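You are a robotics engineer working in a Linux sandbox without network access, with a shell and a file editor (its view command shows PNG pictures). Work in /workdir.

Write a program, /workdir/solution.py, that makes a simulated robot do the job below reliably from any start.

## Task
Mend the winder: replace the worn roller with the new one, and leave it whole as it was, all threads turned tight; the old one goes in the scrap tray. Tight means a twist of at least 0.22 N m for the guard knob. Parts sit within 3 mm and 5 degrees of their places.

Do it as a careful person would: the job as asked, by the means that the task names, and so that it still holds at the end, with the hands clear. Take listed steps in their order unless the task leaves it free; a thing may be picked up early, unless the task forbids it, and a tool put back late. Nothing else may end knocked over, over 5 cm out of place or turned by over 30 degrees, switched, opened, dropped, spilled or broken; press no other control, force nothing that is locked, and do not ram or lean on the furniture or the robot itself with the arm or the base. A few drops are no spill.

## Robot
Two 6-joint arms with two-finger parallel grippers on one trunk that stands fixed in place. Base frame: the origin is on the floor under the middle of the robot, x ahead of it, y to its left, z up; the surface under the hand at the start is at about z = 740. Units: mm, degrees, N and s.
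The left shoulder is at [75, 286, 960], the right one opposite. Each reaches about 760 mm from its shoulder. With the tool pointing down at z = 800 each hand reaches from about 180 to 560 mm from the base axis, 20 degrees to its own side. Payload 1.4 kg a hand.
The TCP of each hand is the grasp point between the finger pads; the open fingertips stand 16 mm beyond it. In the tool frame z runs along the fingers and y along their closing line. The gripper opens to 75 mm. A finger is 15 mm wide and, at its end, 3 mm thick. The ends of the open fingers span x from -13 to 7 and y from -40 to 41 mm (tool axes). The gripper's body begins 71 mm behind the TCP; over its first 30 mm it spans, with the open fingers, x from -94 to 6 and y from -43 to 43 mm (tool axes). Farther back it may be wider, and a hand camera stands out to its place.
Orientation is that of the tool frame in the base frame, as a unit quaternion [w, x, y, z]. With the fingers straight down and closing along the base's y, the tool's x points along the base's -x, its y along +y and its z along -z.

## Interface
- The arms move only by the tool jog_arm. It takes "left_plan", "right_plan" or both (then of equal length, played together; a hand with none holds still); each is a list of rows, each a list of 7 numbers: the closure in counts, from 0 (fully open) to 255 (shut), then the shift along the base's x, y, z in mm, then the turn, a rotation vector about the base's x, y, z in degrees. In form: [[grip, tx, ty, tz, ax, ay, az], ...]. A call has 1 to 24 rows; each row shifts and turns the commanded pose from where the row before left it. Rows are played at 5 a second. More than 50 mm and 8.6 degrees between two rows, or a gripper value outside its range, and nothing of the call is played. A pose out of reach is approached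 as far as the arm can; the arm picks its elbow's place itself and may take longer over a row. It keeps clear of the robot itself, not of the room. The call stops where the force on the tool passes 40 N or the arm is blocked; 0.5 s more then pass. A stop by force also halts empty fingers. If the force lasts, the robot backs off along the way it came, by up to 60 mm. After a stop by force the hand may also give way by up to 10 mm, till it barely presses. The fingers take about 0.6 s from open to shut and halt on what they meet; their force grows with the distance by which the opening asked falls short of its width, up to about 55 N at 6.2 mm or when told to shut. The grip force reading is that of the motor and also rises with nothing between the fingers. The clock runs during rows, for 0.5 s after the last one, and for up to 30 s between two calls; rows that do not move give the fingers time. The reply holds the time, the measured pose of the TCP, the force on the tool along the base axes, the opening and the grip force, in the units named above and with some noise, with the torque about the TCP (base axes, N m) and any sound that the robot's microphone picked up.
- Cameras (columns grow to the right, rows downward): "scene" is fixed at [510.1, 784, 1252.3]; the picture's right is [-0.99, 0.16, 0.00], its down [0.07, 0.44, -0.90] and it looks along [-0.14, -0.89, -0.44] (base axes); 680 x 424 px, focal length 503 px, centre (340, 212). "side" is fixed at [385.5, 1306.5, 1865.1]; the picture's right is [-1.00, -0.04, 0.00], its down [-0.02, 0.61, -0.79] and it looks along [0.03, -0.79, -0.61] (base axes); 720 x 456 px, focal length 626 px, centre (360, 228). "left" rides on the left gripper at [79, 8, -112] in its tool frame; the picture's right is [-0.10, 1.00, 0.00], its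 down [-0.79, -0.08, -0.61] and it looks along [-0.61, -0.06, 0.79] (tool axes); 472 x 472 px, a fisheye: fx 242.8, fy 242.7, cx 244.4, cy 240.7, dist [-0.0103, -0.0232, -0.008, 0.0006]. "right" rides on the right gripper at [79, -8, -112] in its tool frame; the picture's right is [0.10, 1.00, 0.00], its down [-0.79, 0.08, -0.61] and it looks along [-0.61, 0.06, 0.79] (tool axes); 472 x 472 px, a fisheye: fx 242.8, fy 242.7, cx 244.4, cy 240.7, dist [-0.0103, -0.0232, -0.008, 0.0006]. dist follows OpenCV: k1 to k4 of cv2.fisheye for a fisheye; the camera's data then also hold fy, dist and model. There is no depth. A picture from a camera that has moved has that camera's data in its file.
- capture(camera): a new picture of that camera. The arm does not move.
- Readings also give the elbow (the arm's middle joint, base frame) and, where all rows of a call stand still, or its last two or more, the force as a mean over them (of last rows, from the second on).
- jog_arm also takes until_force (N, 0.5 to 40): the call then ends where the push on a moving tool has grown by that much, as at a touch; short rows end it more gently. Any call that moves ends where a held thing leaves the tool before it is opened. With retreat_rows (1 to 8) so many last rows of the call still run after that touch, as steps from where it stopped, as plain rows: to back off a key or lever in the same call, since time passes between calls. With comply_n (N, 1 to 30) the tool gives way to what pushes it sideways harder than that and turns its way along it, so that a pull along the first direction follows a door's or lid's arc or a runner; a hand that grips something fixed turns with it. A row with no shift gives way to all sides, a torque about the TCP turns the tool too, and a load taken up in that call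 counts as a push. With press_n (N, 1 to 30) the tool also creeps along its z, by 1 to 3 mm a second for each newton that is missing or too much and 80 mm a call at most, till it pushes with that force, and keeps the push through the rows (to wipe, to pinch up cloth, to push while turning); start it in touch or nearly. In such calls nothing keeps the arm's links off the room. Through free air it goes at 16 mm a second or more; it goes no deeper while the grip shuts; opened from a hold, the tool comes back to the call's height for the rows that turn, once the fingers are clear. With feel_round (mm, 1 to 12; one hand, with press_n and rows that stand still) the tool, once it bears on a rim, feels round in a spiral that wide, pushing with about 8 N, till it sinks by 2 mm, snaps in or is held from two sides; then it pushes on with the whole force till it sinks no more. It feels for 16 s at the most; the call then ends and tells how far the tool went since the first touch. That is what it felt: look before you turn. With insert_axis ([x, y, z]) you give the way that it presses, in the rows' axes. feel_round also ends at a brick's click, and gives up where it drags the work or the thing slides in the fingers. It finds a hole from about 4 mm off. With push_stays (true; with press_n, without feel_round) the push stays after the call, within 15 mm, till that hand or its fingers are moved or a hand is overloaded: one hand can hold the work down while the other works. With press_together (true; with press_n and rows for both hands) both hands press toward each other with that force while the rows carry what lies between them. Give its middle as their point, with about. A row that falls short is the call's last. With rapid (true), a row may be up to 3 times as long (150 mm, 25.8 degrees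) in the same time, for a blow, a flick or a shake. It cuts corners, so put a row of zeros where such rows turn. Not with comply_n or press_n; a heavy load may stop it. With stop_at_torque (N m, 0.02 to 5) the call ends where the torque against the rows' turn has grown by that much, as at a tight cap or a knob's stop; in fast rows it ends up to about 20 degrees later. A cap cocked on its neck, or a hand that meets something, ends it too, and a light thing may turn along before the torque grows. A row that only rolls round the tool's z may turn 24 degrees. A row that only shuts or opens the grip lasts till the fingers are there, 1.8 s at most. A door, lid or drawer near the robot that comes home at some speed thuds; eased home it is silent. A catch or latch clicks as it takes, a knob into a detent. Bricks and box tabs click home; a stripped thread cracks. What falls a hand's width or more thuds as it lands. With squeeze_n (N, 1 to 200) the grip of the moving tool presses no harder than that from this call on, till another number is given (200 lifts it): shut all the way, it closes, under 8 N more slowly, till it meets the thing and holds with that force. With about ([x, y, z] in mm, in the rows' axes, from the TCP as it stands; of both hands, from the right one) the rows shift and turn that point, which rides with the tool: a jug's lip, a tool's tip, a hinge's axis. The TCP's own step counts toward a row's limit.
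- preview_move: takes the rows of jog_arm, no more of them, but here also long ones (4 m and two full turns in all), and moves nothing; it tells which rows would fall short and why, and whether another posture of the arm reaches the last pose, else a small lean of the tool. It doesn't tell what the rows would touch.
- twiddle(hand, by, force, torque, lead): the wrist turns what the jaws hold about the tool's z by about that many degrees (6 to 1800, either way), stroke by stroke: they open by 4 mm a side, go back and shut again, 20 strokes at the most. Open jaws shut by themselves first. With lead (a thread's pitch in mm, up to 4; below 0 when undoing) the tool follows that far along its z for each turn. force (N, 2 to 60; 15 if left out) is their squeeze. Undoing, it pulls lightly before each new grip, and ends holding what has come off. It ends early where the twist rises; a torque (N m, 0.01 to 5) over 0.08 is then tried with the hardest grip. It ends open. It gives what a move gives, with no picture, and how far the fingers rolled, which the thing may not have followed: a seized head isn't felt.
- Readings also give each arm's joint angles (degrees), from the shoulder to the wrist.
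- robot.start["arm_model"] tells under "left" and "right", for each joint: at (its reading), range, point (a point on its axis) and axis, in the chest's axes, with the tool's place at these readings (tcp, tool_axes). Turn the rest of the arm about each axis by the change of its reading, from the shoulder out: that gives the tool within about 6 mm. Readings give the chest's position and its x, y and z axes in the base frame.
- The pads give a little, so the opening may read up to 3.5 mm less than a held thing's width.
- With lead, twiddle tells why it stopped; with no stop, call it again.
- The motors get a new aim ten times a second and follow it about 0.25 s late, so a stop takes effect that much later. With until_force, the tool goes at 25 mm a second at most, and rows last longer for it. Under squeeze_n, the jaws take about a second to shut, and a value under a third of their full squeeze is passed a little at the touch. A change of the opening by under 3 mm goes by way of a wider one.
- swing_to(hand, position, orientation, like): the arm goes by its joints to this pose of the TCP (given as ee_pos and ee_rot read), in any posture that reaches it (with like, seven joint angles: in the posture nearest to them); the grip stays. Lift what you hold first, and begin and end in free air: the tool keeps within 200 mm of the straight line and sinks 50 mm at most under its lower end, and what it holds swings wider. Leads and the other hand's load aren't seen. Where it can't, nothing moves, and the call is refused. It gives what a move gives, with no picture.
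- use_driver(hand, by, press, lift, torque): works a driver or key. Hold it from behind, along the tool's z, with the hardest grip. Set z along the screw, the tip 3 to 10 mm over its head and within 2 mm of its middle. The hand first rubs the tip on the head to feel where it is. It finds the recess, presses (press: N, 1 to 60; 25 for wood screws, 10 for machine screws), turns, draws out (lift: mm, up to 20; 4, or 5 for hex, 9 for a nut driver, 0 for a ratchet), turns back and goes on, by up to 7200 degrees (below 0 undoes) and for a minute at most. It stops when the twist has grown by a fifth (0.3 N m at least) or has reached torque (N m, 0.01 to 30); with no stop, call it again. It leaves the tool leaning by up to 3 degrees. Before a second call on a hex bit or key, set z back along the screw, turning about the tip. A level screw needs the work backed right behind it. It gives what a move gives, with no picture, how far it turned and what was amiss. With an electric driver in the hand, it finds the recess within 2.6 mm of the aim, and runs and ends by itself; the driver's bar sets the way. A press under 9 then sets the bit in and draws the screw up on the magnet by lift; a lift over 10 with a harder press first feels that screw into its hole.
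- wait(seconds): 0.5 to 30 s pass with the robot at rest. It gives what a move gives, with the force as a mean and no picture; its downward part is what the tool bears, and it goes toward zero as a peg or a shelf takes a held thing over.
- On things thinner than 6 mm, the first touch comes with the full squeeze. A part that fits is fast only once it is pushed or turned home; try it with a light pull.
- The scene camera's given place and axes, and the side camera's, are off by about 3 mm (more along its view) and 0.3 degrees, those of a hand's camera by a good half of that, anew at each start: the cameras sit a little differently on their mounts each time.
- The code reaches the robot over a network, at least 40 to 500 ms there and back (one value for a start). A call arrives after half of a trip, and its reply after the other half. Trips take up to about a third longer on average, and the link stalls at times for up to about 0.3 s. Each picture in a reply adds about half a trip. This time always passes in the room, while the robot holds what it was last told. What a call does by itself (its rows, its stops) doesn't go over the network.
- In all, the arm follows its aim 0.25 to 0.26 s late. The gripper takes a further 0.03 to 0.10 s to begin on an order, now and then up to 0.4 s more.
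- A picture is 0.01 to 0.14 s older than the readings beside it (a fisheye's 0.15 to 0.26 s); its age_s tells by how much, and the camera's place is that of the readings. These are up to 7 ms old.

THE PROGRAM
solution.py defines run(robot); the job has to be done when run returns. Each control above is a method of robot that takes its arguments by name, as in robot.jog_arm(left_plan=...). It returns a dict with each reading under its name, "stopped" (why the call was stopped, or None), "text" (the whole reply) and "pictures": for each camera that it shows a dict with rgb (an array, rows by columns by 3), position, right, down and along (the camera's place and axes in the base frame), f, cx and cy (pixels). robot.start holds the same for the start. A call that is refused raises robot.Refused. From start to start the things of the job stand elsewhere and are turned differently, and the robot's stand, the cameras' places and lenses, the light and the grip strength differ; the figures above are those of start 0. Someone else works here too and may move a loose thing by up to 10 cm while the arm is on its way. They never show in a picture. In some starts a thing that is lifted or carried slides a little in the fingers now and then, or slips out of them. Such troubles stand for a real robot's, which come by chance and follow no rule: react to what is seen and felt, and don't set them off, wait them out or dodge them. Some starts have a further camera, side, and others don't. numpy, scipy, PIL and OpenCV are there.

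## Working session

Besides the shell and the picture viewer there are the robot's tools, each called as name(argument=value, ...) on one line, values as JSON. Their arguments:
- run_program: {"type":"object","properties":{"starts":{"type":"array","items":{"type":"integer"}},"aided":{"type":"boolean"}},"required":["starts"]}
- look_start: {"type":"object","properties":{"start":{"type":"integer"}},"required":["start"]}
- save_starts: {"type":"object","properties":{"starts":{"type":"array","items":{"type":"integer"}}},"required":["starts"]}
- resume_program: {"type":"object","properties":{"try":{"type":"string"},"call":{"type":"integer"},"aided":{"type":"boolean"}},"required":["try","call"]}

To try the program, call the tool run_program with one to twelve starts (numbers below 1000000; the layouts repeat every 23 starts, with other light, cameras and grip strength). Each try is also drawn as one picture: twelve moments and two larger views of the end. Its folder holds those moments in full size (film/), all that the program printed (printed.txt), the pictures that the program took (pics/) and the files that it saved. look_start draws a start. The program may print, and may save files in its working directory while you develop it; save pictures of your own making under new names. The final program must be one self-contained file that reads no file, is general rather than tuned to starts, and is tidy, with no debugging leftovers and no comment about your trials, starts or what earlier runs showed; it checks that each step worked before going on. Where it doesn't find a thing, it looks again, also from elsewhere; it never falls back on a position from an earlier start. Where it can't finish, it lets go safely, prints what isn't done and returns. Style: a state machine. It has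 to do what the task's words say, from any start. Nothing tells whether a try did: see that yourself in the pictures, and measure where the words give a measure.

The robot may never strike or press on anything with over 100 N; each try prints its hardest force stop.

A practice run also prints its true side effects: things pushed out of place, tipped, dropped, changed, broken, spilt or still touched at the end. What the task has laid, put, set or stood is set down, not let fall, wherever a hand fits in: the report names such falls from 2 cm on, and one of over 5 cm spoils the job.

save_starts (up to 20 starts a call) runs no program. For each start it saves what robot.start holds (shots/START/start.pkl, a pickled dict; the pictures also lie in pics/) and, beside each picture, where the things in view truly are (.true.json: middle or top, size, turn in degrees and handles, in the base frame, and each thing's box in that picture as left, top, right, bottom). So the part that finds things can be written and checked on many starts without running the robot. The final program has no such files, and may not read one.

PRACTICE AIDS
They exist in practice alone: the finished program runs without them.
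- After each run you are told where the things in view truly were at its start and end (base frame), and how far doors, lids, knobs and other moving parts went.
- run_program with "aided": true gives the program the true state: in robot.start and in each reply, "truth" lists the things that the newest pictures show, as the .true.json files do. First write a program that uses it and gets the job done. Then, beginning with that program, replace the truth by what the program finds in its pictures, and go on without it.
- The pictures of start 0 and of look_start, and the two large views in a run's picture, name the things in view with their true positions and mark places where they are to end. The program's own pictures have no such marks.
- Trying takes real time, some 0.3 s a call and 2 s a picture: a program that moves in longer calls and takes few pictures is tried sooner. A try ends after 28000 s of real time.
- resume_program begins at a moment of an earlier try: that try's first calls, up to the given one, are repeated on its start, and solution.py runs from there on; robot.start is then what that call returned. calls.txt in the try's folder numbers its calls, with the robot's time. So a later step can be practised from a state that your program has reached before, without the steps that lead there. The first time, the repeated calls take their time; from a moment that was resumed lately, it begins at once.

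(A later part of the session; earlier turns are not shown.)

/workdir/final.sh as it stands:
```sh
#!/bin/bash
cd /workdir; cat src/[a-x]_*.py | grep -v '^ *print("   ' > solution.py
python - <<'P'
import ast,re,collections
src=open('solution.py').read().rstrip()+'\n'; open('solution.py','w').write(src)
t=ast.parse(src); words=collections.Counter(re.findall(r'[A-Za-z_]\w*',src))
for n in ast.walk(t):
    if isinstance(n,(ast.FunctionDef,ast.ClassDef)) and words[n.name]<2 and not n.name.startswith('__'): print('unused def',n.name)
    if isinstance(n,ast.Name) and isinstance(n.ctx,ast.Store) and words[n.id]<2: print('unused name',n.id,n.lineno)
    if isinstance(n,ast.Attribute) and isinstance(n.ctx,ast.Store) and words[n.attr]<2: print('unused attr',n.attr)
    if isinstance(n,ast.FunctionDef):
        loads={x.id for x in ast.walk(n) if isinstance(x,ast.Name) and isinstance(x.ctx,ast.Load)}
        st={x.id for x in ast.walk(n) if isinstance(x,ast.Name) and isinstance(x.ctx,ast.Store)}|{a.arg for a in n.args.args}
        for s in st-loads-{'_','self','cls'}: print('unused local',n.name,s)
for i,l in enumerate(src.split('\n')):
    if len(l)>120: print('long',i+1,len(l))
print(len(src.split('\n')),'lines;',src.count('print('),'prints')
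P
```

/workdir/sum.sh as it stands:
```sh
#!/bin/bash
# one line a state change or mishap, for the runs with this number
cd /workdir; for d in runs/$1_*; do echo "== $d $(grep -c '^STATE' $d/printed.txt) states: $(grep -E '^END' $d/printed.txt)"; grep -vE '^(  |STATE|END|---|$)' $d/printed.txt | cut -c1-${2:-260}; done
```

run_program(starts=[125,127,129,148,150,152,132,133], aided=false)

```text
start 125: the program ran to its end; ended at 792 s after 382 calls; force stops 0; side effects: none; picture: runs/050_start125/film.png
truly, at the start (base frame, mm): roller middle [481.0, -257.0, 752.0], turned -101.0 degrees; idler wheel middle [457.0, 0.0, 795.0], turned -90.0 degrees; roller guard middle [435.0, -22.0, 833.0], turned -90.0 degrees; guard knob middle [435.0, -55.0, 838.0], turned -90.0 degrees; worn roller middle [413.0, 0.0, 795.0], turned -90.0 degrees; scrap tray top [435.0, 290.0, 744.0], turned 0.0 degrees; scrap tray middle [435.0, 290.0, 754.0], turned 0.0 degrees; leaflet middle [672.0, -40.0, 873.0], turned -80.0 degrees
truly, at the end (base frame, mm): roller middle [412.0, 0.0, 795.0], turned -101.0 degrees; idler wheel middle [458.0, 0.0, 795.0], turned -90.0 degrees; spacer collar middle [412.0, 0.0, 814.0], turned -90.0 degrees; spacer collar middle [458.0, 0.0, 814.0], turned -90.0 degrees; roller guard middle [435.0, -21.0, 833.0], turned -90.0 degrees; guard knob middle [435.0, -55.0, 838.0], turned -39.0 degrees; worn roller middle [435.0, 291.0, 756.0], turned -90.0 degrees; scrap tray top [435.0, 290.0, 744.0], turned 0.0 degrees; scrap tray middle [435.0, 290.0, 754.0], turned 0.0 degrees; leaflet middle [672.0, -40.0, 873.0], turned -80.0 degrees
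------------------------------------------------------------------------------------------------------------------------------------------------------------------------------------------------------------------------------------------------------------------------------------------------------------------------------------------------------------------------------------------------------------------------------------------------------------------------------------------------------------------------------------------------------------------------------------------------------------------------------------------------------------------------------------------------------------------------------------------------------------------------------------------------------------------------------------------------------------------------------------------------------------------------------------------------------------------------------------------------------------------------------------------------------------------------------------------------------------------------------------------------------------------------------------------------------------------------------------------------------------------------------------------------------------------------------------------------------------------------------------------------------------------------------------------------------------------------------------------------------------------------------------------------------------------------------------------------------------------------------------------------------------------------------------------------------------------------------------------------------------------------------------------------------------------------------------------------------------------------------------------------------------------------------------------------------------------------------------------------------------------------------------------------------------------------------------------------------------------------------------------------------------------------------------------------------------------------------------------------------------------------------------------------------------------------------------------------------------------------------------------------------------------------------------------------------------------------------------------------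---------------------------------------------------------------------------------------------------

start 127: the program ran to its end; ended at 730 s after 348 calls; force stops 0; side effects: none; picture: runs/050_start127/film.png
truly, at the start (base frame, mm): roller middle [579.0, -334.0, 752.0], turned 159.0 degrees; idler wheel middle [508.0, -50.0, 795.0], turned -90.0 degrees; roller guard middle [485.0, -72.0, 833.0], turned -90.0 degrees; guard knob middle [485.0, -105.0, 838.0], turned -90.0 degrees; worn roller middle [463.0, -50.0, 795.0], turned -90.0 degrees; scrap tray top [485.0, 240.0, 744.0], turned 0.0 degrees; scrap tray middle [485.0, 240.0, 754.0], turned 0.0 degrees
truly, at the end (base frame, mm): roller middle [462.0, -50.0, 795.0], turned 159.0 degrees; idler wheel middle [508.0, -50.0, 795.0], turned -90.0 degrees; spacer collar middle [508.0, -50.0, 814.0], turned -90.0 degrees; roller guard middle [485.0, -71.0, 833.0], turned -90.0 degrees; guard knob middle [485.0, -105.0, 838.0], turned -59.0 degrees; worn roller middle [485.0, 240.0, 756.0], turned -90.0 degrees; scrap tray top [488.0, 240.0, 744.0], turned 0.0 degrees; scrap tray middle [488.0, 240.0, 754.0], turned 0.0 degrees; leaflet middle [747.0, -25.0, 873.0], turned -86.0 degrees
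------------------------------------------------------------------------------------------------------------------------------------------------------------------------------------------------------------------------------------------------------------------------------------------------------------------------------------------------------------------------------------------------------------------------------------------------------------------------------------------------------------------------------------------------------------------------------------------------------------------------------------------------------------------------------------------------------------------------------------------------------------------------------------------------------------------------------------------------------------------------------------------------------------------------------------------------------------------------------------------------------------------------------------------------------------------------------------------------------------------------------------------------------------------------------------------------------------------------------------------------------------------------------------------------------------------------------------------------------------------------------------------------------------------------------------------------------------------------------------------------------------------------------------------------------------------------------------------------------------------------------------------------------------------------------------------------------------------------------------------------------------------------------------------------------------------------------------------------------------------------------------------------------------------------------------------------------------------------------------------------------------------------------------------------------------------------------------------------------------------------------------------------------------------------------------------------------------------------------------------------------------------------------------------------------------------------------------------------------------------------------------------------------------------------------------------------------------------------------------------------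---------------------------------------------------------------------------------------------------

start 129: the program ran to its end; ended at 787 s after 368 calls; force stops 0; side effects: none; picture: runs/050_start129/film.png
truly, at the start (base frame, mm): roller middle [584.0, -85.0, 752.0], turned 28.0 degrees; idler wheel middle [508.0, -50.0, 795.0], turned -90.0 degrees; roller guard middle [485.0, -72.0, 833.0], turned -90.0 degrees; guard knob middle [485.0, -105.0, 838.0], turned -90.0 degrees; worn roller middle [463.0, -50.0, 795.0], turned -90.0 degrees; scrap tray top [485.0, 240.0, 744.0], turned 0.0 degrees; scrap tray middle [485.0, 240.0, 754.0], turned 0.0 degrees
truly, at the end (base frame, mm): roller middle [462.0, -50.0, 795.0], turned 38.0 degrees; idler wheel middle [508.0, -50.0, 795.0], turned -90.0 degrees; spacer collar middle [508.0, -50.0, 814.0], turned -90.0 degrees; roller guard middle [486.0, -71.0, 833.0], turned -90.0 degrees; guard knob middle [485.0, -105.0, 838.0], turned -46.0 degrees; worn roller middle [488.0, 240.0, 756.0], turned -90.0 degrees; scrap tray top [487.0, 240.0, 744.0], turned 0.0 degrees; scrap tray middle [487.0, 240.0, 754.0], turned 0.0 degrees; leaflet middle [759.0, -94.0, 873.0], turned -98.0 degrees
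------------------------------------------------------------------------------------------------------------------------------------------------------------------------------------------------------------------------------------------------------------------------------------------------------------------------------------------------------------------------------------------------------------------------------------------------------------------------------------------------------------------------------------------------------------------------------------------------------------------------------------------------------------------------------------------------------------------------------------------------------------------------------------------------------------------------------------------------------------------------------------------------------------------------------------------------------------------------------------------------------------------------------------------------------------------------------------------------------------------------------------------------------------------------------------------------------------------------------------------------------------------------------------------------------------------------------------------------------------------------------------------------------------------------------------------------------------------------------------------------------------------------------------------------------------------------------------------------------------------------------------------------------------------------------------------------------------------------------------------------------------------------------------------------------------------------------------------------------------------------------------------------------------------------------------------------------------------------------------------------------------------------------------------------------------------------------------------------------------------------------------------------------------------------------------------------------------------------------------------------------------------------------------------------------------------------------------------------------------------------------------------------------------------------------------------------------------------------------------------------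---------------------------------------------------------------------------------------------------

start 148: the program ran to its end; ended at 787 s after 358 calls; force stops 0; side effects: none; picture: runs/050_start148/film.png
truly, at the start (base frame, mm): roller middle [481.0, -257.0, 752.0], turned -101.0 degrees; idler wheel middle [458.0, 0.0, 795.0], turned -90.0 degrees; spacer collar middle [413.0, 0.0, 814.0], turned -90.0 degrees; roller guard middle [435.0, -22.0, 833.0], turned -90.0 degrees; guard knob middle [435.0, -55.0, 838.0], turned -90.0 degrees; worn roller middle [413.0, 0.0, 795.0], turned -90.0 degrees; scrap tray top [435.0, 290.0, 744.0], turned 0.0 degrees; scrap tray middle [435.0, 290.0, 754.0], turned 0.0 degrees; leaflet middle [672.0, -40.0, 873.0], turned -80.0 degrees
truly, at the end (base frame, mm): roller middle [412.0, 0.0, 795.0], turned -101.0 degrees; idler wheel middle [458.0, 0.0, 795.0], turned -90.0 degrees; spacer collar middle [413.0, -1.0, 814.0], turned -106.0 degrees; spacer collar middle [458.0, 0.0, 814.0], turned -90.0 degrees; roller guard middle [436.0, -23.0, 833.0], turned -90.0 degrees; guard knob middle [435.0, -55.0, 838.0], turned -41.0 degrees; worn roller middle [437.0, 290.0, 756.0], turned -90.0 degrees; scrap tray top [435.0, 290.0, 744.0], turned 0.0 degrees; scrap tray middle [435.0, 290.0, 754.0], turned 0.0 degrees; leaflet middle [672.0, -40.0, 873.0], turned -80.0 degrees
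------------------------------------------------------------------------------------------------------------------------------------------------------------------------------------------------------------------------------------------------------------------------------------------------------------------------------------------------------------------------------------------------------------------------------------------------------------------------------------------------------------------------------------------------------------------------------------------------------------------------------------------------------------------------------------------------------------------------------------------------------------------------------------------------------------------------------------------------------------------------------------------------------------------------------------------------------------------------------------------------------------------------------------------------------------------------------------------------------------------------------------------------------------------------------------------------------------------------------------------------------------------------------------------------------------------------------------------------------------------------------------------------------------------------------------------------------------------------------------------------------------------------------------------------------------------------------------------------------------------------------------------------------------------------------------------------------------------------------------------------------------------------------------------------------------------------------------------------------------------------------------------------------------------------------------------------------------------------------------------------------------------------------------------------------------------------------------------------------------------------------------------------------------------------------------------------------------------------------------------------------------------------------------------------------------------------------------------------------------------------------------------------------------------------------------------------------------------------------------------------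---------------------------------------------------------------------------------------------------

start 150: the program ran to its end; ended at 969 s after 449 calls; force stops 0; side effects: none; picture: runs/050_start150/film.png
truly, at the start (base frame, mm): roller middle [579.0, -334.0, 752.0], turned 159.0 degrees; idler wheel middle [508.0, -50.0, 795.0], turned -90.0 degrees; spacer collar middle [463.0, -50.0, 814.0], turned -90.0 degrees; roller guard middle [485.0, -72.0, 833.0], turned -90.0 degrees; guard knob middle [485.0, -105.0, 838.0], turned -90.0 degrees; worn roller middle [463.0, -50.0, 795.0], turned -90.0 degrees; scrap tray top [485.0, 240.0, 744.0], turned 0.0 degrees; scrap tray middle [485.0, 240.0, 754.0], turned 0.0 degrees
truly, at the end (base frame, mm): roller middle [463.0, -49.0, 795.0], turned 167.0 degrees; idler wheel middle [508.0, -50.0, 795.0], turned -90.0 degrees; spacer collar middle [463.0, -49.0, 814.0], turned -91.0 degrees; spacer collar middle [508.0, -50.0, 814.0], turned -90.0 degrees; roller guard middle [485.0, -71.0, 833.0], turned -90.0 degrees; guard knob middle [485.0, -105.0, 838.0], turned -45.0 degrees; worn roller middle [485.0, 241.0, 756.0], turned -90.0 degrees; scrap tray top [486.0, 240.0, 744.0], turned 0.0 degrees; scrap tray middle [486.0, 240.0, 754.0], turned 0.0 degrees; leaflet middle [747.0, -25.0, 873.0], turned -86.0 degrees
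------------------------------------------------------------------------------------------------------------------------------------------------------------------------------------------------------------------------------------------------------------------------------------------------------------------------------------------------------------------------------------------------------------------------------------------------------------------------------------------------------------------------------------------------------------------------------------------------------------------------------------------------------------------------------------------------------------------------------------------------------------------------------------------------------------------------------------------------------------------------------------------------------------------------------------------------------------------------------------------------------------------------------------------------------------------------------------------------------------------------------------------------------------------------------------------------------------------------------------------------------------------------------------------------------------------------------------------------------------------------------------------------------------------------------------------------------------------------------------------------------------------------------------------------------------------------------------------------------------------------------------------------------------------------------------------------------------------------------------------------------------------------------------------------------------------------------------------------------------------------------------------------------------------------------------------------------------------------------------------------------------------------------------------------------------------------------------------------------------------------------------------------------------------------------------------------------------------------------------------------------------------------------------------------------------------------------------------------------------------------------------------------------------------------------------------------------------------------------------------------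---------------------------------------------------------------------------------------------------

start 152: the program ran to its end; ended at 802 s after 385 calls; force stops 0; side effects: none; picture: runs/050_start152/film.png
truly, at the start (base frame, mm): roller middle [584.0, -85.0, 752.0], turned 28.0 degrees; idler wheel middle [508.0, -50.0, 795.0], turned -90.0 degrees; roller guard middle [485.0, -72.0, 833.0], turned -90.0 degrees; guard knob middle [485.0, -105.0, 838.0], turned -90.0 degrees; worn roller middle [463.0, -50.0, 795.0], turned -90.0 degrees; scrap tray top [485.0, 240.0, 744.0], turned 0.0 degrees; scrap tray middle [485.0, 240.0, 754.0], turned 0.0 degrees
truly, at the end (base frame, mm): roller middle [462.0, -50.0, 795.0], turned 38.0 degrees; idler wheel middle [508.0, -50.0, 795.0], turned -90.0 degrees; spacer collar middle [508.0, -50.0, 814.0], turned -90.0 degrees; roller guard middle [486.0, -71.0, 833.0], turned -90.0 degrees; guard knob middle [485.0, -105.0, 838.0], turned -55.0 degrees; worn roller middle [485.0, 239.0, 756.0], turned -90.0 degrees; scrap tray top [486.0, 240.0, 744.0], turned 0.0 degrees; scrap tray middle [486.0, 240.0, 754.0], turned 0.0 degrees; leaflet middle [759.0, -94.0, 873.0], turned -98.0 degrees
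------------------------------------------------------------------------------------------------------------------------------------------------------------------------------------------------------------------------------------------------------------------------------------------------------------------------------------------------------------------------------------------------------------------------------------------------------------------------------------------------------------------------------------------------------------------------------------------------------------------------------------------------------------------------------------------------------------------------------------------------------------------------------------------------------------------------------------------------------------------------------------------------------------------------------------------------------------------------------------------------------------------------------------------------------------------------------------------------------------------------------------------------------------------------------------------------------------------------------------------------------------------------------------------------------------------------------------------------------------------------------------------------------------------------------------------------------------------------------------------------------------------------------------------------------------------------------------------------------------------------------------------------------------------------------------------------------------------------------------------------------------------------------------------------------------------------------------------------------------------------------------------------------------------------------------------------------------------------------------------------------------------------------------------------------------------------------------------------------------------------------------------------------------------------------------------------------------------------------------------------------------------------------------------------------------------------------------------------------------------------------------------------------------------------------------------------------------------------------------------------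---------------------------------------------------------------------------------------------------

start 132: the program ran to its end; ended at 840 s after 371 calls; force stops 0; side effects: none; picture: runs/050_start132/film.png
truly, at the start (base frame, mm): roller middle [343.0, -294.0, 752.0], turned -172.0 degrees; idler wheel middle [508.0, -150.0, 795.0], turned -90.0 degrees; spacer collar middle [463.0, -150.0, 814.0], turned -90.0 degrees; spacer collar middle [508.0, -150.0, 814.0], turned -90.0 degrees; roller guard middle [485.0, -172.0, 833.0], turned -90.0 degrees; guard knob middle [485.0, -205.0, 838.0], turned -90.0 degrees; worn roller middle [463.0, -150.0, 795.0], turned -90.0 degrees; scrap tray top [485.0, 140.0, 744.0], turned 0.0 degrees; scrap tray middle [485.0, 140.0, 754.0], turned 0.0 degrees
truly, at the end (base frame, mm): roller middle [463.0, -150.0, 795.0], turned 178.0 degrees; idler wheel middle [507.0, -150.0, 795.0], turned -90.0 degrees; spacer collar middle [462.0, -150.0, 814.0], turned -17.0 degrees; spacer collar middle [508.0, -150.0, 814.0], turned -90.0 degrees; roller guard middle [486.0, -171.0, 833.0], turned -90.0 degrees; guard knob middle [485.0, -205.0, 838.0], turned -58.0 degrees; worn roller middle [484.0, 142.0, 756.0], turned -15.0 degrees; scrap tray top [485.0, 140.0, 744.0], turned 0.0 degrees; scrap tray middle [485.0, 140.0, 754.0], turned 0.0 degrees
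------------------------------------------------------------------------------------------------------------------------------------------------------------------------------------------------------------------------------------------------------------------------------------------------------------------------------------------------------------------------------------------------------------------------------------------------------------------------------------------------------------------------------------------------------------------------------------------------------------------------------------------------------------------------------------------------------------------------------------------------------------------------------------------------------------------------------------------------------------------------------------------------------------------------------------------------------------------------------------------------------------------------------------------------------------------------------------------------------------------------------------------------------------------------------------------------------------------------------------------------------------------------------------------------------------------------------------------------------------------------------------------------------------------------------------------------------------------------------------------------------------------------------------------------------------------------------------------------------------------------------------------------------------------------------------------------------------------------------------------------------------------------------------------------------------------------------------------------------------------------------------------------------------------------------------------------------------------------------------------------------------------------------------------------------------------------------------------------------------------------------------------------------------------------------------------------------------------------------------------------------------------------------------------------------------------------------------------------------------------------------------------------------------------------------------------------------------------------------------------------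---------------------------------------------------------------------------------------------------

start 133: the program ran to its end; ended at 797 s after 359 calls; force stops 0; side effects: none; picture: runs/050_start133/film.png
truly, at the start (base frame, mm): roller middle [397.0, -433.0, 752.0], turned 142.0 degrees; idler wheel middle [508.0, -150.0, 795.0], turned -90.0 degrees; roller guard middle [485.0, -172.0, 833.0], turned -90.0 degrees; guard knob middle [485.0, -205.0, 838.0], turned -90.0 degrees; worn roller middle [463.0, -150.0, 795.0], turned -90.0 degrees; scrap tray top [485.0, 140.0, 744.0], turned 0.0 degrees; scrap tray middle [485.0, 140.0, 754.0], turned 0.0 degrees
truly, at the end (base frame, mm): roller middle [463.0, -150.0, 795.0], turned 142.0 degrees; idler wheel middle [507.0, -150.0, 795.0], turned -90.0 degrees; spacer collar middle [462.0, -150.0, 814.0], turned -163.0 degrees; spacer collar middle [508.0, -150.0, 814.0], turned -90.0 degrees; roller guard middle [485.0, -172.0, 833.0], turned -90.0 degrees; guard knob middle [485.0, -205.0, 838.0], turned -50.0 degrees; worn roller middle [482.0, 142.0, 756.0], turned -14.0 degrees; scrap tray top [485.0, 140.0, 744.0], turned 0.0 degrees; scrap tray middle [485.0, 140.0, 754.0], turned 0.0 degrees
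------------------------------------------------------------------------------------------------------------------------------------------------------------------------------------------------------------------------------------------------------------------------------------------------------------------------------------------------------------------------------------------------------------------------------------------------------------------------------------------------------------------------------------------------------------------------------------------------------------------------------------------------------------------------------------------------------------------------------------------------------------------------------------------------------------------------------------------------------------------------------------------------------------------------------------------------------------------------------------------------------------------------------------------------------------------------------------------------------------------------------------------------------------------------------------------------------------------------------------------------------------------------------------------------------------------------------------------------------------------------------------------------------------------------------------------------------------------------------------------------------------------------------------------------------------------------------------------------------------------------------------------------------------------------------------------------------------------------------------------------------------------------------------------------------------------------------------------------------------------------------------------------------------------------------------------------------------------------------------------------------------------------------------------------------------------------------------------------------------------------------------------------------------------------------------------------------------------------------------------------------------------------------------------------------------------------------------------------------------------------------------------------------------------------------------------------------------------------------------------------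---------------------------------------------------------------------------------------------------
```

```bash
cd /workdir && ./sum.sh 050; grep -E "^STATE" runs/050_start150/printed.txt; sed -n '/^STATE fit_new/,/^STATE tighten/p' runs/050_start150/printed.txt | grep -v "^  pic\|^---" | cut -c1-150; for d in runs/047_* runs/049_* runs/050_*; do echo $d $(awk '/^STATE/{s=$2} /^   in \[/{c[s]++} /^   turned/{c[s]++} END{print c["fit_new_roller"],c["fit_collar"],c["fit_guard"],c["fit_knob"]}' $d/printed.txt); done
```

```text
== runs/050_start125 12 states: END call 382 t 791.6
The winder is mended.
== runs/050_start127 12 states: END call 348 t 729.5
The winder is mended.
== runs/050_start129 12 states: END call 368 t 787.2
The winder is mended.
== runs/050_start132 12 states: END call 371 t 839.7
The winder is mended.
== runs/050_start133 12 states: END call 359 t 797.1
The winder is mended.
== runs/050_start148 12 states: END call 358 t 786.6
The winder is mended.
== runs/050_start150 13 states: END call 449 t 968.9
fit_new_roller: the new roller does not go over its pin
The winder is mended.
== runs/050_start152 12 states: END call 385 t 801.8
The winder is mended.
STATE survey call 2 t 1.9
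STATE take_off_knob call 10 t 13.4
STATE take_off_guard call 97 t 255.4
STATE take_off_collar call 117 t 293.1
STATE take_off_worn_roller call 138 t 334.0
STATE scrap_worn_roller call 153 t 365.0
STATE fit_new_roller call 163 t 384.4
STATE fit_new_roller call 256 t 536.1
STATE fit_collar call 293 t 607.5
STATE fit_guard call 317 t 648.3
STATE fit_knob call 358 t 722.9
STATE tighten_knob call 378 t 761.8
STATE inspect call 446 t 962.0
STATE fit_new_roller call 163 t 384.4
   between new roller 0.61 0.89
   grasp new roller 0.65 [ 0.12  0.07 -0.    0.    0.   -0.  ] lean 25 tilt 0 gap 43.8
   hold new roller [0.86 0.86 0.38 0.33] [ 0.29  0.21 -0.8   0.64  1.79 -0.  ]
   hold new roller [0.83 0.84 0.85 0.36] [ 0.47  0.22 -2.8   0.89 -0.11 -0.  ]
   over 87.0 [-22.58   0.4   90.33] [ 0.83  0.11  0.64  0.11 -0.27  0.01]
   in [-23.35   0.25  87.93] [-1.1, -0.8, 2.8]
   rests -1.2
   hold new roller [0.86 0.85 0.85 0.37] [-0.4   0.06 -2.21  0.69 -0.75 -0.  ]
   over 87.0 [-22.38   0.61  90.54] [ 0.58 -0.25  0.4   0.58 -0.39 -0.13]
   in [-23.53   0.4   86.6 ] [-2.2, -0.7, 1.6]
   rests -0.1
   hold new roller [0.85 0.86 0.86 0.37] [-0.41 -0.03 -2.19  0.53 -0.63  0.  ]
   over 87.0 [-20.84   0.28  90.15] [ 1.13  0.09  0.83  0.38 -0.11  0.24]
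   in [-21.78  -0.36  86.39] [-0.7, 0.0, 2.1]
   rests 0.1
   hold new roller [0.85 0.85 0.86 0.36] [-0.37  0.06 -2.22  0.45 -0.61  0.  ]
   over 87.0 [-23.42  -0.1   91.35] [-0.18  0.36 -0.32  0.63  0.2   0.43]
   in [-24.42  -0.74  86.4 ] [-2.6, -1.7, 2.2]
   rests -0.1
   hold new roller [0.85 0.85 0.85 0.37] [-0.57 -0.05 -2.09  0.64 -0.58  0.  ]
   over 87.0 [-21.2    1.58  91.01] [ 0.44  0.51 -0.05  0.24 -0.25  0.44]
   in [-22.56   1.07  86.4 ] [-2.2, -0.6, 0.9]
   rests 0.2
   hold new roller [0.86 0.86 0.86 0.36] [-0.3  -0.01 -2.26  0.46 -0.6  -0.  ]
   over 87.0 [-22.64  -1.97  90.44] [0.02 0.53 0.58 0.78 0.14 0.03]
   in [-23.57  -2.27  86.65] [-3.9, -2.8, 1.6]
   rests -0.1
   hold new roller [0.85 0.86 0.86 0.37] [-0.55  0.12 -2.03  0.23 -0.51  0.  ]
   over 87.0 [-20.03  -1.62  92.26] [-0.59  0.21 -1.23  0.64  0.18  0.13]
   in [-21.36  -2.44  86.56] [-2.2, 0.0, 1.7]
   rests 0.0
   hold new roller [0.85 0.85 0.85 0.37] [-0.51  0.03 -2.04  0.82 -0.59 -0.  ]
   over 87.0 [-21.98   2.52  92.36] [-0.77 -0.32 -1.39  0.08 -0.2   0.05]
   in [-23.6    1.92  86.49] [-2.6, -1.3, 1.2]
   rests 0.1
fit_new_roller: the new roller does not go over its pin
STATE fit_new_roller call 256 t 536.1
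   hold new roller [0.84 0.85 0.84 0.36] [-0.31  0.15 -2.09 -0.01 -0.24 -0.  ]
   lowered 0 [ 0.03 -1.5  -0.58]
   between new roller 0.52 0.88
   grasp new roller 0.69 [ 0.72  0.04 -0.   -0.    0.   -0.  ] lean 10 tilt 0 gap 43.4
   hold new roller [0.91 0.91 0.9  0.34] [ 0.87  0.11 -1.89  0.03  2.25  0.  ]
   hold new roller [0.92 0.92 0.9  0.88] [-1.25 -0.01 -2.06 -0.27  1.62 -0.  ]
   over 87.0 [-22.55   0.07  89.58] [ 0.94  0.19  1.42  0.68  0.13 -0.4 ]
   in [-22.36   0.69  79.53] [-0.1, 0.5, -1.0]
   lowered 0 [1.35 1.54 0.77]
STATE fit_collar call 293 t 607.5
   between collar 0.5 0.91
   grasp collar 0.41 [ 0.19  0.04 -0.    0.    0.    0.  ] lean 10 tilt 0 gap 19.1
   hold collar [0.94 0.94 0.93 0.38] [-0.08 -0.04 -0.74  0.14 -0.41  0.  ]
   hold collar [0.72 0.71 0.33 0.43] [-0.26 -0.04 -0.76  0.09 -0.25 -0.  ]
   over 87.0 [-21.29   0.9   92.1 ] [-0.4  -0.4  -1.1  -0.03 -0.04 -0.18]
   in [-22.57   0.18  78.56] [0.7, 0.0, -0.3]
   lowered 0 [0.99 0.99 0.24]
STATE fit_guard call 317 t 648.3
   between guard 0.65 0.93
   grasp guard 0.61 [-0.06 -0.04 -0.    0.    0.    0.12] lean 15 tilt 0 gap 35.6
   hold guard [0.88 0.88 0.89 0.58] [ 0.4   0.03 -0.77 -0.45 -0.07 -0.26]
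   hold guard [0.88 0.88 0.88 0.57] [-0.06  0.08 -0.41 -0.33  0.09 -0.28]
   over 95.5 [  1.43   6.5  100.3 ] [-0.72 -0.15 -0.8   0.16  0.01  0.14]
   over 89.0 [ 0.42  5.92 92.76] [ 0.13  0.36  0.21  0.39 -0.56  0.37]
   in [-0.57  4.71 82.85] [-1.4, -1.4, -1.9]
   lowered 0 [-0.54  0.04  0.9 ]
STATE fit_knob call 358 t 722.9
   strokes (np.int64(-60), np.int64(120), 5)
   between guard knob 0.96 0.85
   grasp guard knob 0.85 [-0.11 -0.73 -0.    0.    0.   -0.  ] lean 5 tilt 0 gap 32.6
   hold guard knob [0.88 0.88 0.45 0.4 ] [ 0.14 -0.21 -0.55  0.51  0.1  -0.  ]
   hold guard knob [0.94 0.95 0.46 0.4 ] [ 0.22  0.2  -0.6  -0.46  0.73  0.  ]
   over [  0.64 -53.97  96.42]
   on [ -0.81 -55.04  93.23]
   turned [ -1.47 -53.99  92.7 ]
   pull 0.3
STATE tighten_knob call 378 t 761.8
runs/047_start103 3 1 1 1
runs/047_start107 1 1 1 1
runs/047_start108 2 1 1 1
runs/047_start109 1 1 2 1
runs/047_start110 1 1 1 1
runs/047_start111 1 1 1 1
runs/047_start112 1 2 1 1
runs/047_start113 1 1 1 1
runs/047_start114 1 1 1 1
runs/047_start115 1 1 1 1
runs/047_start116 1 1 1 1
runs/047_start31 2 2 1 1
runs/049_start122 1 1 4 1
runs/049_start125 1 1 1 1
runs/049_start129 2 1 1 1
runs/049_start130 1 1 1 1
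runs/050_start125 1 2 1 1
runs/050_start127 1 1 1 1
runs/050_start129 1 3 1 1
runs/050_start132 1 1 1 1
runs/050_start133 1 1 1 1
runs/050_start148 1 1 1 1
runs/050_start150 9 1 1 1
runs/050_start152 1 3 1 1
```

```bash
cd /workdir && ./final.sh && cp solution.py old/final_051.py && rm -rf old/src_051 && cp -r src old/src_051 && md5sum solution.py
```

```text
unused def run
1841 lines; 4 prints
b8b32155bf7f8d3a57c0ba20571c6c22  solution.py
```

run_program(starts=[153,154,155,156,157,158,159,160,161,162,163,164], aided=false)

```text
start 153: the program ran to its end; ended at 1101 s after 579 calls; force stops 0; side effects: none; picture: runs/051_start153/film.png
truly, at the start (base frame, mm): roller middle [404.0, -462.0, 752.0], turned 161.0 degrees; idler wheel middle [508.0, -100.0, 795.0], turned -90.0 degrees; spacer collar middle [463.0, -100.0, 814.0], turned -90.0 degrees; roller guard middle [485.0, -122.0, 833.0], turned -90.0 degrees; guard knob middle [485.0, -155.0, 838.0], turned -90.0 degrees; worn roller middle [463.0, -100.0, 795.0], turned -90.0 degrees; scrap tray top [485.0, 190.0, 744.0], turned 0.0 degrees; scrap tray middle [485.0, 190.0, 754.0], turned 0.0 degrees
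truly, at the end (base frame, mm): roller middle [463.0, -100.0, 795.0], turned 161.0 degrees; idler wheel middle [507.0, -100.0, 795.0], turned -90.0 degrees; spacer collar middle [462.0, -100.0, 814.0], turned -16.0 degrees; spacer collar middle [507.0, -100.0, 814.0], turned -90.0 degrees; roller guard middle [485.0, -122.0, 833.0], turned -89.0 degrees; guard knob middle [485.0, -155.0, 838.0], turned -51.0 degrees; worn roller middle [483.0, 191.0, 756.0], turned -1.0 degrees; scrap tray top [485.0, 190.0, 744.0], turned 0.0 degrees; scrap tray middle [485.0, 190.0, 754.0], turned 0.0 degrees; leaflet middle [792.0, 3.0, 873.0], turned -96.0 degrees
scrap_worn_roller: the left arm was stopped: stopped in row 10 (left hand): the held thing left the tool; the commanded pose is now the measured one
The winder is mended.

start 154: the program ran to its end; ended at 854 s after 354 calls; force stops 0; side effects: none; picture: runs/051_start154/film.png
truly, at the start (base frame, mm): roller middle [334.0, -202.0, 752.0], turned -23.0 degrees; idler wheel middle [458.0, -50.0, 795.0], turned -90.0 degrees; roller guard middle [435.0, -72.0, 833.0], turned -90.0 degrees; guard knob middle [435.0, -105.0, 838.0], turned -90.0 degrees; worn roller middle [413.0, -50.0, 795.0], turned -90.0 degrees; scrap tray top [435.0, 240.0, 744.0], turned 0.0 degrees; scrap tray middle [435.0, 240.0, 754.0], turned 0.0 degrees
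truly, at the end (base frame, mm): roller middle [413.0, -50.0, 795.0], turned -23.0 degrees; idler wheel middle [458.0, -50.0, 795.0], turned -90.0 degrees; spacer collar middle [458.0, -50.0, 814.0], turned -90.0 degrees; roller guard middle [435.0, -71.0, 833.0], turned -90.0 degrees; guard knob middle [435.0, -105.0, 838.0], turned -43.0 degrees; worn roller middle [436.0, 241.0, 756.0], turned -90.0 degrees; scrap tray top [435.0, 240.0, 744.0], turned 0.0 degrees; scrap tray middle [435.0, 240.0, 754.0], turned 0.0 degrees; leaflet middle [733.0, -91.0, 873.0], turned -98.0 degrees
fit_collar: the collar does not sit in its place
The winder is mended.

start 155: the program ran to its end; ended at 780 s after 362 calls; force stops 0; side effects: none; picture: runs/051_start155/film.png
truly, at the start (base frame, mm): roller middle [343.0, -294.0, 752.0], turned -172.0 degrees; idler wheel middle [508.0, -150.0, 795.0], turned -90.0 degrees; spacer collar middle [463.0, -150.0, 814.0], turned -90.0 degrees; spacer collar middle [508.0, -150.0, 814.0], turned -90.0 degrees; roller guard middle [485.0, -172.0, 833.0], turned -90.0 degrees; guard knob middle [485.0, -205.0, 838.0], turned -90.0 degrees; worn roller middle [463.0, -150.0, 795.0], turned -90.0 degrees; scrap tray top [485.0, 140.0, 744.0], turned 0.0 degrees; scrap tray middle [485.0, 140.0, 754.0], turned 0.0 degrees
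truly, at the end (base frame, mm): roller middle [462.0, -150.0, 795.0], turned -171.0 degrees; idler wheel middle [507.0, -150.0, 795.0], turned -90.0 degrees; spacer collar middle [462.0, -150.0, 814.0], turned -19.0 degrees; spacer collar middle [508.0, -150.0, 814.0], turned -90.0 degrees; roller guard middle [486.0, -171.0, 833.0], turned -90.0 degrees; guard knob middle [485.0, -205.0, 838.0], turned 157.0 degrees; worn roller middle [485.0, 141.0, 756.0], turned 2.0 degrees; scrap tray top [485.0, 140.0, 744.0], turned 0.0 degrees; scrap tray middle [485.0, 140.0, 754.0], turned 0.0 degrees
The winder is mended.

start 156: the program ran to its end; ended at 801 s after 392 calls; force stops 0; side effects: none; picture: runs/051_start156/film.png
truly, at the start (base frame, mm): roller middle [397.0, -433.0, 752.0], turned 142.0 degrees; idler wheel middle [508.0, -150.0, 795.0], turned -90.0 degrees; spacer collar middle [463.0, -150.0, 814.0], turned -90.0 degrees; spacer collar middle [508.0, -150.0, 814.0], turned -90.0 degrees; roller guard middle [485.0, -172.0, 833.0], turned -90.0 degrees; guard knob middle [485.0, -205.0, 838.0], turned -90.0 degrees; worn roller middle [463.0, -150.0, 795.0], turned -90.0 degrees; scrap tray top [485.0, 140.0, 744.0], turned 0.0 degrees; scrap tray middle [485.0, 140.0, 754.0], turned 0.0 degrees
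truly, at the end (base frame, mm): roller middle [462.0, -150.0, 795.0], turned 142.0 degrees; idler wheel middle [508.0, -150.0, 795.0], turned -90.0 degrees; spacer collar middle [462.0, -150.0, 814.0], turned -18.0 degrees; spacer collar middle [508.0, -150.0, 814.0], turned -90.0 degrees; roller guard middle [486.0, -171.0, 833.0], turned -90.0 degrees; guard knob middle [485.0, -205.0, 838.0], turned 158.0 degrees; worn roller middle [483.0, 140.0, 756.0], turned -15.0 degrees; scrap tray top [485.0, 140.0, 744.0], turned 0.0 degrees; scrap tray middle [485.0, 140.0, 754.0], turned 0.0 degrees
The winder is mended.

start 157: the program ran to its end; ended at 779 s after 389 calls; force stops 0; side effects: none; picture: runs/051_start157/film.png
truly, at the start (base frame, mm): roller middle [409.0, -379.0, 752.0], turned 76.0 degrees; idler wheel middle [508.0, -100.0, 795.0], turned -90.0 degrees; spacer collar middle [463.0, -100.0, 814.0], turned -90.0 degrees; roller guard middle [485.0, -122.0, 833.0], turned -90.0 degrees; guard knob middle [485.0, -155.0, 838.0], turned -90.0 degrees; worn roller middle [463.0, -100.0, 795.0], turned -90.0 degrees; scrap tray top [485.0, 190.0, 744.0], turned 0.0 degrees; scrap tray middle [485.0, 190.0, 754.0], turned 0.0 degrees
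truly, at the end (base frame, mm): roller middle [463.0, -100.0, 795.0], turned 76.0 degrees; idler wheel middle [508.0, -100.0, 795.0], turned -90.0 degrees; spacer collar middle [463.0, -100.0, 814.0], turned -17.0 degrees; spacer collar middle [508.0, -100.0, 814.0], turned -90.0 degrees; roller guard middle [486.0, -121.0, 833.0], turned -90.0 degrees; guard knob middle [485.0, -155.0, 838.0], turned -51.0 degrees; worn roller middle [482.0, 190.0, 756.0], turned 79.0 degrees; scrap tray top [485.0, 190.0, 744.0], turned 0.0 degrees; scrap tray middle [485.0, 190.0, 754.0], turned 0.0 degrees; leaflet middle [805.0, -60.0, 873.0], turned -88.0 degrees
The winder is mended.

start 158: the program ran to its end; ended at 816 s after 361 calls; force stops 0; side effects: none; picture: runs/051_start158/film.png
truly, at the start (base frame, mm): roller middle [439.0, -385.0, 752.0], turned -103.0 degrees; idler wheel middle [458.0, -50.0, 795.0], turned -90.0 degrees; spacer collar middle [413.0, -50.0, 814.0], turned -90.0 degrees; spacer collar middle [458.0, -50.0, 814.0], turned -90.0 degrees; roller guard middle [435.0, -72.0, 833.0], turned -90.0 degrees; guard knob middle [435.0, -105.0, 838.0], turned -90.0 degrees; worn roller middle [413.0, -50.0, 795.0], turned -90.0 degrees; scrap tray top [435.0, 240.0, 744.0], turned 0.0 degrees; scrap tray middle [435.0, 240.0, 754.0], turned 0.0 degrees; leaflet middle [642.0, -147.0, 873.0], turned -101.0 degrees
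truly, at the end (base frame, mm): roller middle [412.0, -50.0, 795.0], turned -103.0 degrees; idler wheel middle [458.0, -50.0, 795.0], turned -90.0 degrees; spacer collar middle [458.0, -50.0, 814.0], turned -90.0 degrees; roller guard middle [436.0, -71.0, 833.0], turned -90.0 degrees; guard knob middle [435.0, -105.0, 838.0], turned -47.0 degrees; worn roller middle [433.0, 241.0, 756.0], turned -90.0 degrees; scrap tray top [435.0, 240.0, 744.0], turned 0.0 degrees; scrap tray middle [435.0, 240.0, 754.0], turned 0.0 degrees; leaflet middle [642.0, -147.0, 873.0], turned -101.0 degrees
The winder is mended.

start 159: the program ran to its end; ended at 745 s after 355 calls; force stops 0; side effects: none; picture: runs/051_start159/film.png
truly, at the start (base frame, mm): roller middle [249.0, -155.0, 752.0], turned 25.0 degrees; idler wheel middle [408.0, -150.0, 795.0], turned -90.0 degrees; roller guard middle [385.0, -172.0, 833.0], turned -90.0 degrees; guard knob middle [385.0, -205.0, 838.0], turned -90.0 degrees; worn roller middle [363.0, -150.0, 795.0], turned -90.0 degrees; scrap tray top [385.0, 140.0, 744.0], turned 0.0 degrees; scrap tray middle [385.0, 140.0, 754.0], turned 0.0 degrees
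truly, at the end (base frame, mm): roller middle [362.0, -150.0, 795.0], turned 96.0 degrees; idler wheel middle [407.0, -150.0, 795.0], turned -90.0 degrees; spacer collar middle [362.0, -150.0, 814.0], turned -85.0 degrees; spacer collar middle [407.0, -150.0, 814.0], turned -90.0 degrees; roller guard middle [386.0, -171.0, 833.0], turned -90.0 degrees; guard knob middle [385.0, -205.0, 838.0], turned -47.0 degrees; worn roller middle [383.0, 140.0, 756.0], turned 64.0 degrees; scrap tray top [385.0, 140.0, 744.0], turned 0.0 degrees; scrap tray middle [385.0, 140.0, 754.0], turned 0.0 degrees
The winder is mended.

start 160: the program ran to its end; ended at 834 s after 423 calls; force stops 0; side effects: none; picture: runs/051_start160/film.png
truly, at the start (base frame, mm): roller middle [297.0, -307.0, 752.0], turned 78.0 degrees; idler wheel middle [458.0, -150.0, 795.0], turned -90.0 degrees; spacer collar middle [413.0, -150.0, 814.0], turned -90.0 degrees; roller guard middle [435.0, -172.0, 833.0], turned -90.0 degrees; guard knob middle [435.0, -205.0, 838.0], turned -90.0 degrees; worn roller middle [413.0, -150.0, 795.0], turned -90.0 degrees; scrap tray top [435.0, 140.0, 744.0], turned 0.0 degrees; scrap tray middle [435.0, 140.0, 754.0], turned 0.0 degrees; leaflet middle [659.0, -179.0, 873.0], turned -92.0 degrees
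truly, at the end (base frame, mm): roller middle [413.0, -150.0, 795.0], turned 68.0 degrees; idler wheel middle [457.0, -150.0, 795.0], turned -90.0 degrees; spacer collar middle [413.0, -150.0, 814.0], turned -96.0 degrees; spacer collar middle [458.0, -150.0, 814.0], turned -90.0 degrees; roller guard middle [436.0, -172.0, 833.0], turned -90.0 degrees; guard knob middle [435.0, -205.0, 838.0], turned -58.0 degrees; worn roller middle [432.0, 141.0, 756.0], turned -15.0 degrees; scrap tray top [435.0, 140.0, 744.0], turned 0.0 degrees; scrap tray middle [435.0, 140.0, 754.0], turned 0.0 degrees; leaflet middle [659.0, -179.0, 873.0], turned -92.0 degrees
The winder is mended.

start 161: the program ran to its end; ended at 804 s after 363 calls; force stops 0; side effects: none; picture: runs/051_start161/film.png
truly, at the start (base frame, mm): roller middle [389.0, -334.0, 752.0], turned -133.0 degrees; idler wheel middle [458.0, -50.0, 795.0], turned -90.0 degrees; spacer collar middle [413.0, -50.0, 814.0], turned -90.0 degrees; spacer collar middle [458.0, -50.0, 814.0], turned -90.0 degrees; roller guard middle [435.0, -72.0, 833.0], turned -90.0 degrees; guard knob middle [435.0, -105.0, 838.0], turned -90.0 degrees; worn roller middle [413.0, -50.0, 795.0], turned -90.0 degrees; scrap tray top [435.0, 240.0, 744.0], turned 0.0 degrees; scrap tray middle [435.0, 240.0, 754.0], turned 0.0 degrees
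truly, at the end (base frame, mm): roller middle [413.0, -50.0, 795.0], turned -132.0 degrees; idler wheel middle [458.0, -50.0, 795.0], turned -90.0 degrees; spacer collar middle [412.0, -50.0, 814.0], turned -88.0 degrees; spacer collar middle [458.0, -50.0, 814.0], turned -90.0 degrees; roller guard middle [434.0, -71.0, 833.0], turned -90.0 degrees; guard knob middle [435.0, -105.0, 838.0], turned -46.0 degrees; worn roller middle [432.0, 241.0, 756.0], turned -90.0 degrees; scrap tray top [435.0, 240.0, 744.0], turned 0.0 degrees; scrap tray middle [435.0, 240.0, 754.0], turned 0.0 degrees; leaflet middle [726.0, 11.0, 873.0], turned -110.0 degrees
take_off_guard: the right arm was stopped: stopped in row 7 (right hand): the held thing left the tool; the commanded pose is now the measured one
The winder is mended.

start 162: the program ran to its end; ended at 815 s after 376 calls; force stops 0; side effects: none; picture: runs/051_start162/film.png
truly, at the start (base frame, mm): roller middle [412.0, -441.0, 752.0], turned -65.0 degrees; idler wheel middle [508.0, -100.0, 795.0], turned -90.0 degrees; spacer collar middle [463.0, -100.0, 814.0], turned -90.0 degrees; spacer collar middle [508.0, -100.0, 814.0], turned -90.0 degrees; roller guard middle [485.0, -122.0, 833.0], turned -90.0 degrees; guard knob middle [485.0, -155.0, 838.0], turned -90.0 degrees; worn roller middle [463.0, -100.0, 795.0], turned -90.0 degrees; scrap tray top [485.0, 190.0, 744.0], turned 0.0 degrees; scrap tray middle [485.0, 190.0, 754.0], turned 0.0 degrees; leaflet middle [689.0, -158.0, 873.0], turned -84.0 degrees
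truly, at the end (base frame, mm): roller middle [462.0, -100.0, 795.0], turned -66.0 degrees; idler wheel middle [508.0, -100.0, 795.0], turned -90.0 degrees; spacer collar middle [462.0, -100.0, 814.0], turned -17.0 degrees; spacer collar middle [508.0, -100.0, 814.0], turned -90.0 degrees; roller guard middle [485.0, -121.0, 833.0], turned -90.0 degrees; guard knob middle [485.0, -155.0, 838.0], turned -50.0 degrees; worn roller middle [479.0, 190.0, 756.0], turned 0.0 degrees; scrap tray top [485.0, 190.0, 744.0], turned 0.0 degrees; leaflet middle [689.0, -158.0, 873.0], turned -84.0 degrees; scrap tray middle [485.0, 190.0, 754.0], turned 0.0 degrees
The winder is mended.

start 163: the program ran to its end; ended at 841 s after 351 calls; force stops 0; side effects: none; picture: runs/051_start163/film.png
truly, at the start (base frame, mm): roller middle [378.0, -388.0, 752.0], turned 96.0 degrees; idler wheel middle [458.0, -100.0, 795.0], turned -90.0 degrees; roller guard middle [435.0, -122.0, 833.0], turned -90.0 degrees; guard knob middle [435.0, -155.0, 838.0], turned -90.0 degrees; worn roller middle [413.0, -100.0, 795.0], turned -90.0 degrees; scrap tray top [435.0, 190.0, 744.0], turned 0.0 degrees; scrap tray middle [435.0, 190.0, 754.0], turned 0.0 degrees
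truly, at the end (base frame, mm): roller middle [412.0, -100.0, 795.0], turned 97.0 degrees; idler wheel middle [458.0, -100.0, 795.0], turned -90.0 degrees; spacer collar middle [458.0, -100.0, 814.0], turned -90.0 degrees; roller guard middle [436.0, -121.0, 833.0], turned -90.0 degrees; guard knob middle [435.0, -155.0, 838.0], turned -54.0 degrees; worn roller middle [436.0, 189.0, 756.0], turned -89.0 degrees; scrap tray top [436.0, 190.0, 744.0], turned 0.0 degrees; scrap tray middle [436.0, 190.0, 754.0], turned 0.0 degrees; leaflet middle [698.0, 13.0, 873.0], turned -75.0 degrees
The winder is mended.

start 164: the program ran to its end; ended at 843 s after 354 calls; force stops 0; side effects: none; picture: runs/051_start164/film.png
truly, at the start (base frame, mm): roller middle [480.0, -476.0, 752.0], turned 67.0 degrees; idler wheel middle [458.0, -150.0, 795.0], turned -90.0 degrees; spacer collar middle [413.0, -150.0, 814.0], turned -90.0 degrees; spacer collar middle [458.0, -150.0, 814.0], turned -90.0 degrees; roller guard middle [435.0, -172.0, 833.0], turned -90.0 degrees; guard knob middle [435.0, -205.0, 838.0], turned -90.0 degrees; worn roller middle [413.0, -150.0, 795.0], turned -90.0 degrees; scrap tray top [435.0, 140.0, 744.0], turned 0.0 degrees; scrap tray middle [435.0, 140.0, 754.0], turned 0.0 degrees; leaflet middle [692.0, -244.0, 873.0], turned -81.0 degrees
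truly, at the end (base frame, mm): roller middle [413.0, -150.0, 795.0], turned 67.0 degrees; idler wheel middle [458.0, -150.0, 795.0], turned -90.0 degrees; spacer collar middle [413.0, -150.0, 814.0], turned -19.0 degrees; spacer collar middle [458.0, -150.0, 814.0], turned -90.0 degrees; roller guard middle [435.0, -171.0, 833.0], turned -90.0 degrees; guard knob middle [435.0, -205.0, 838.0], turned -53.0 degrees; worn roller middle [435.0, 142.0, 756.0], turned -14.0 degrees; scrap tray top [435.0, 140.0, 744.0], turned 0.0 degrees; scrap tray middle [435.0, 140.0, 754.0], turned 0.0 degrees; leaflet middle [692.0, -244.0, 873.0], turned -81.0 degrees
The winder is mended.
```

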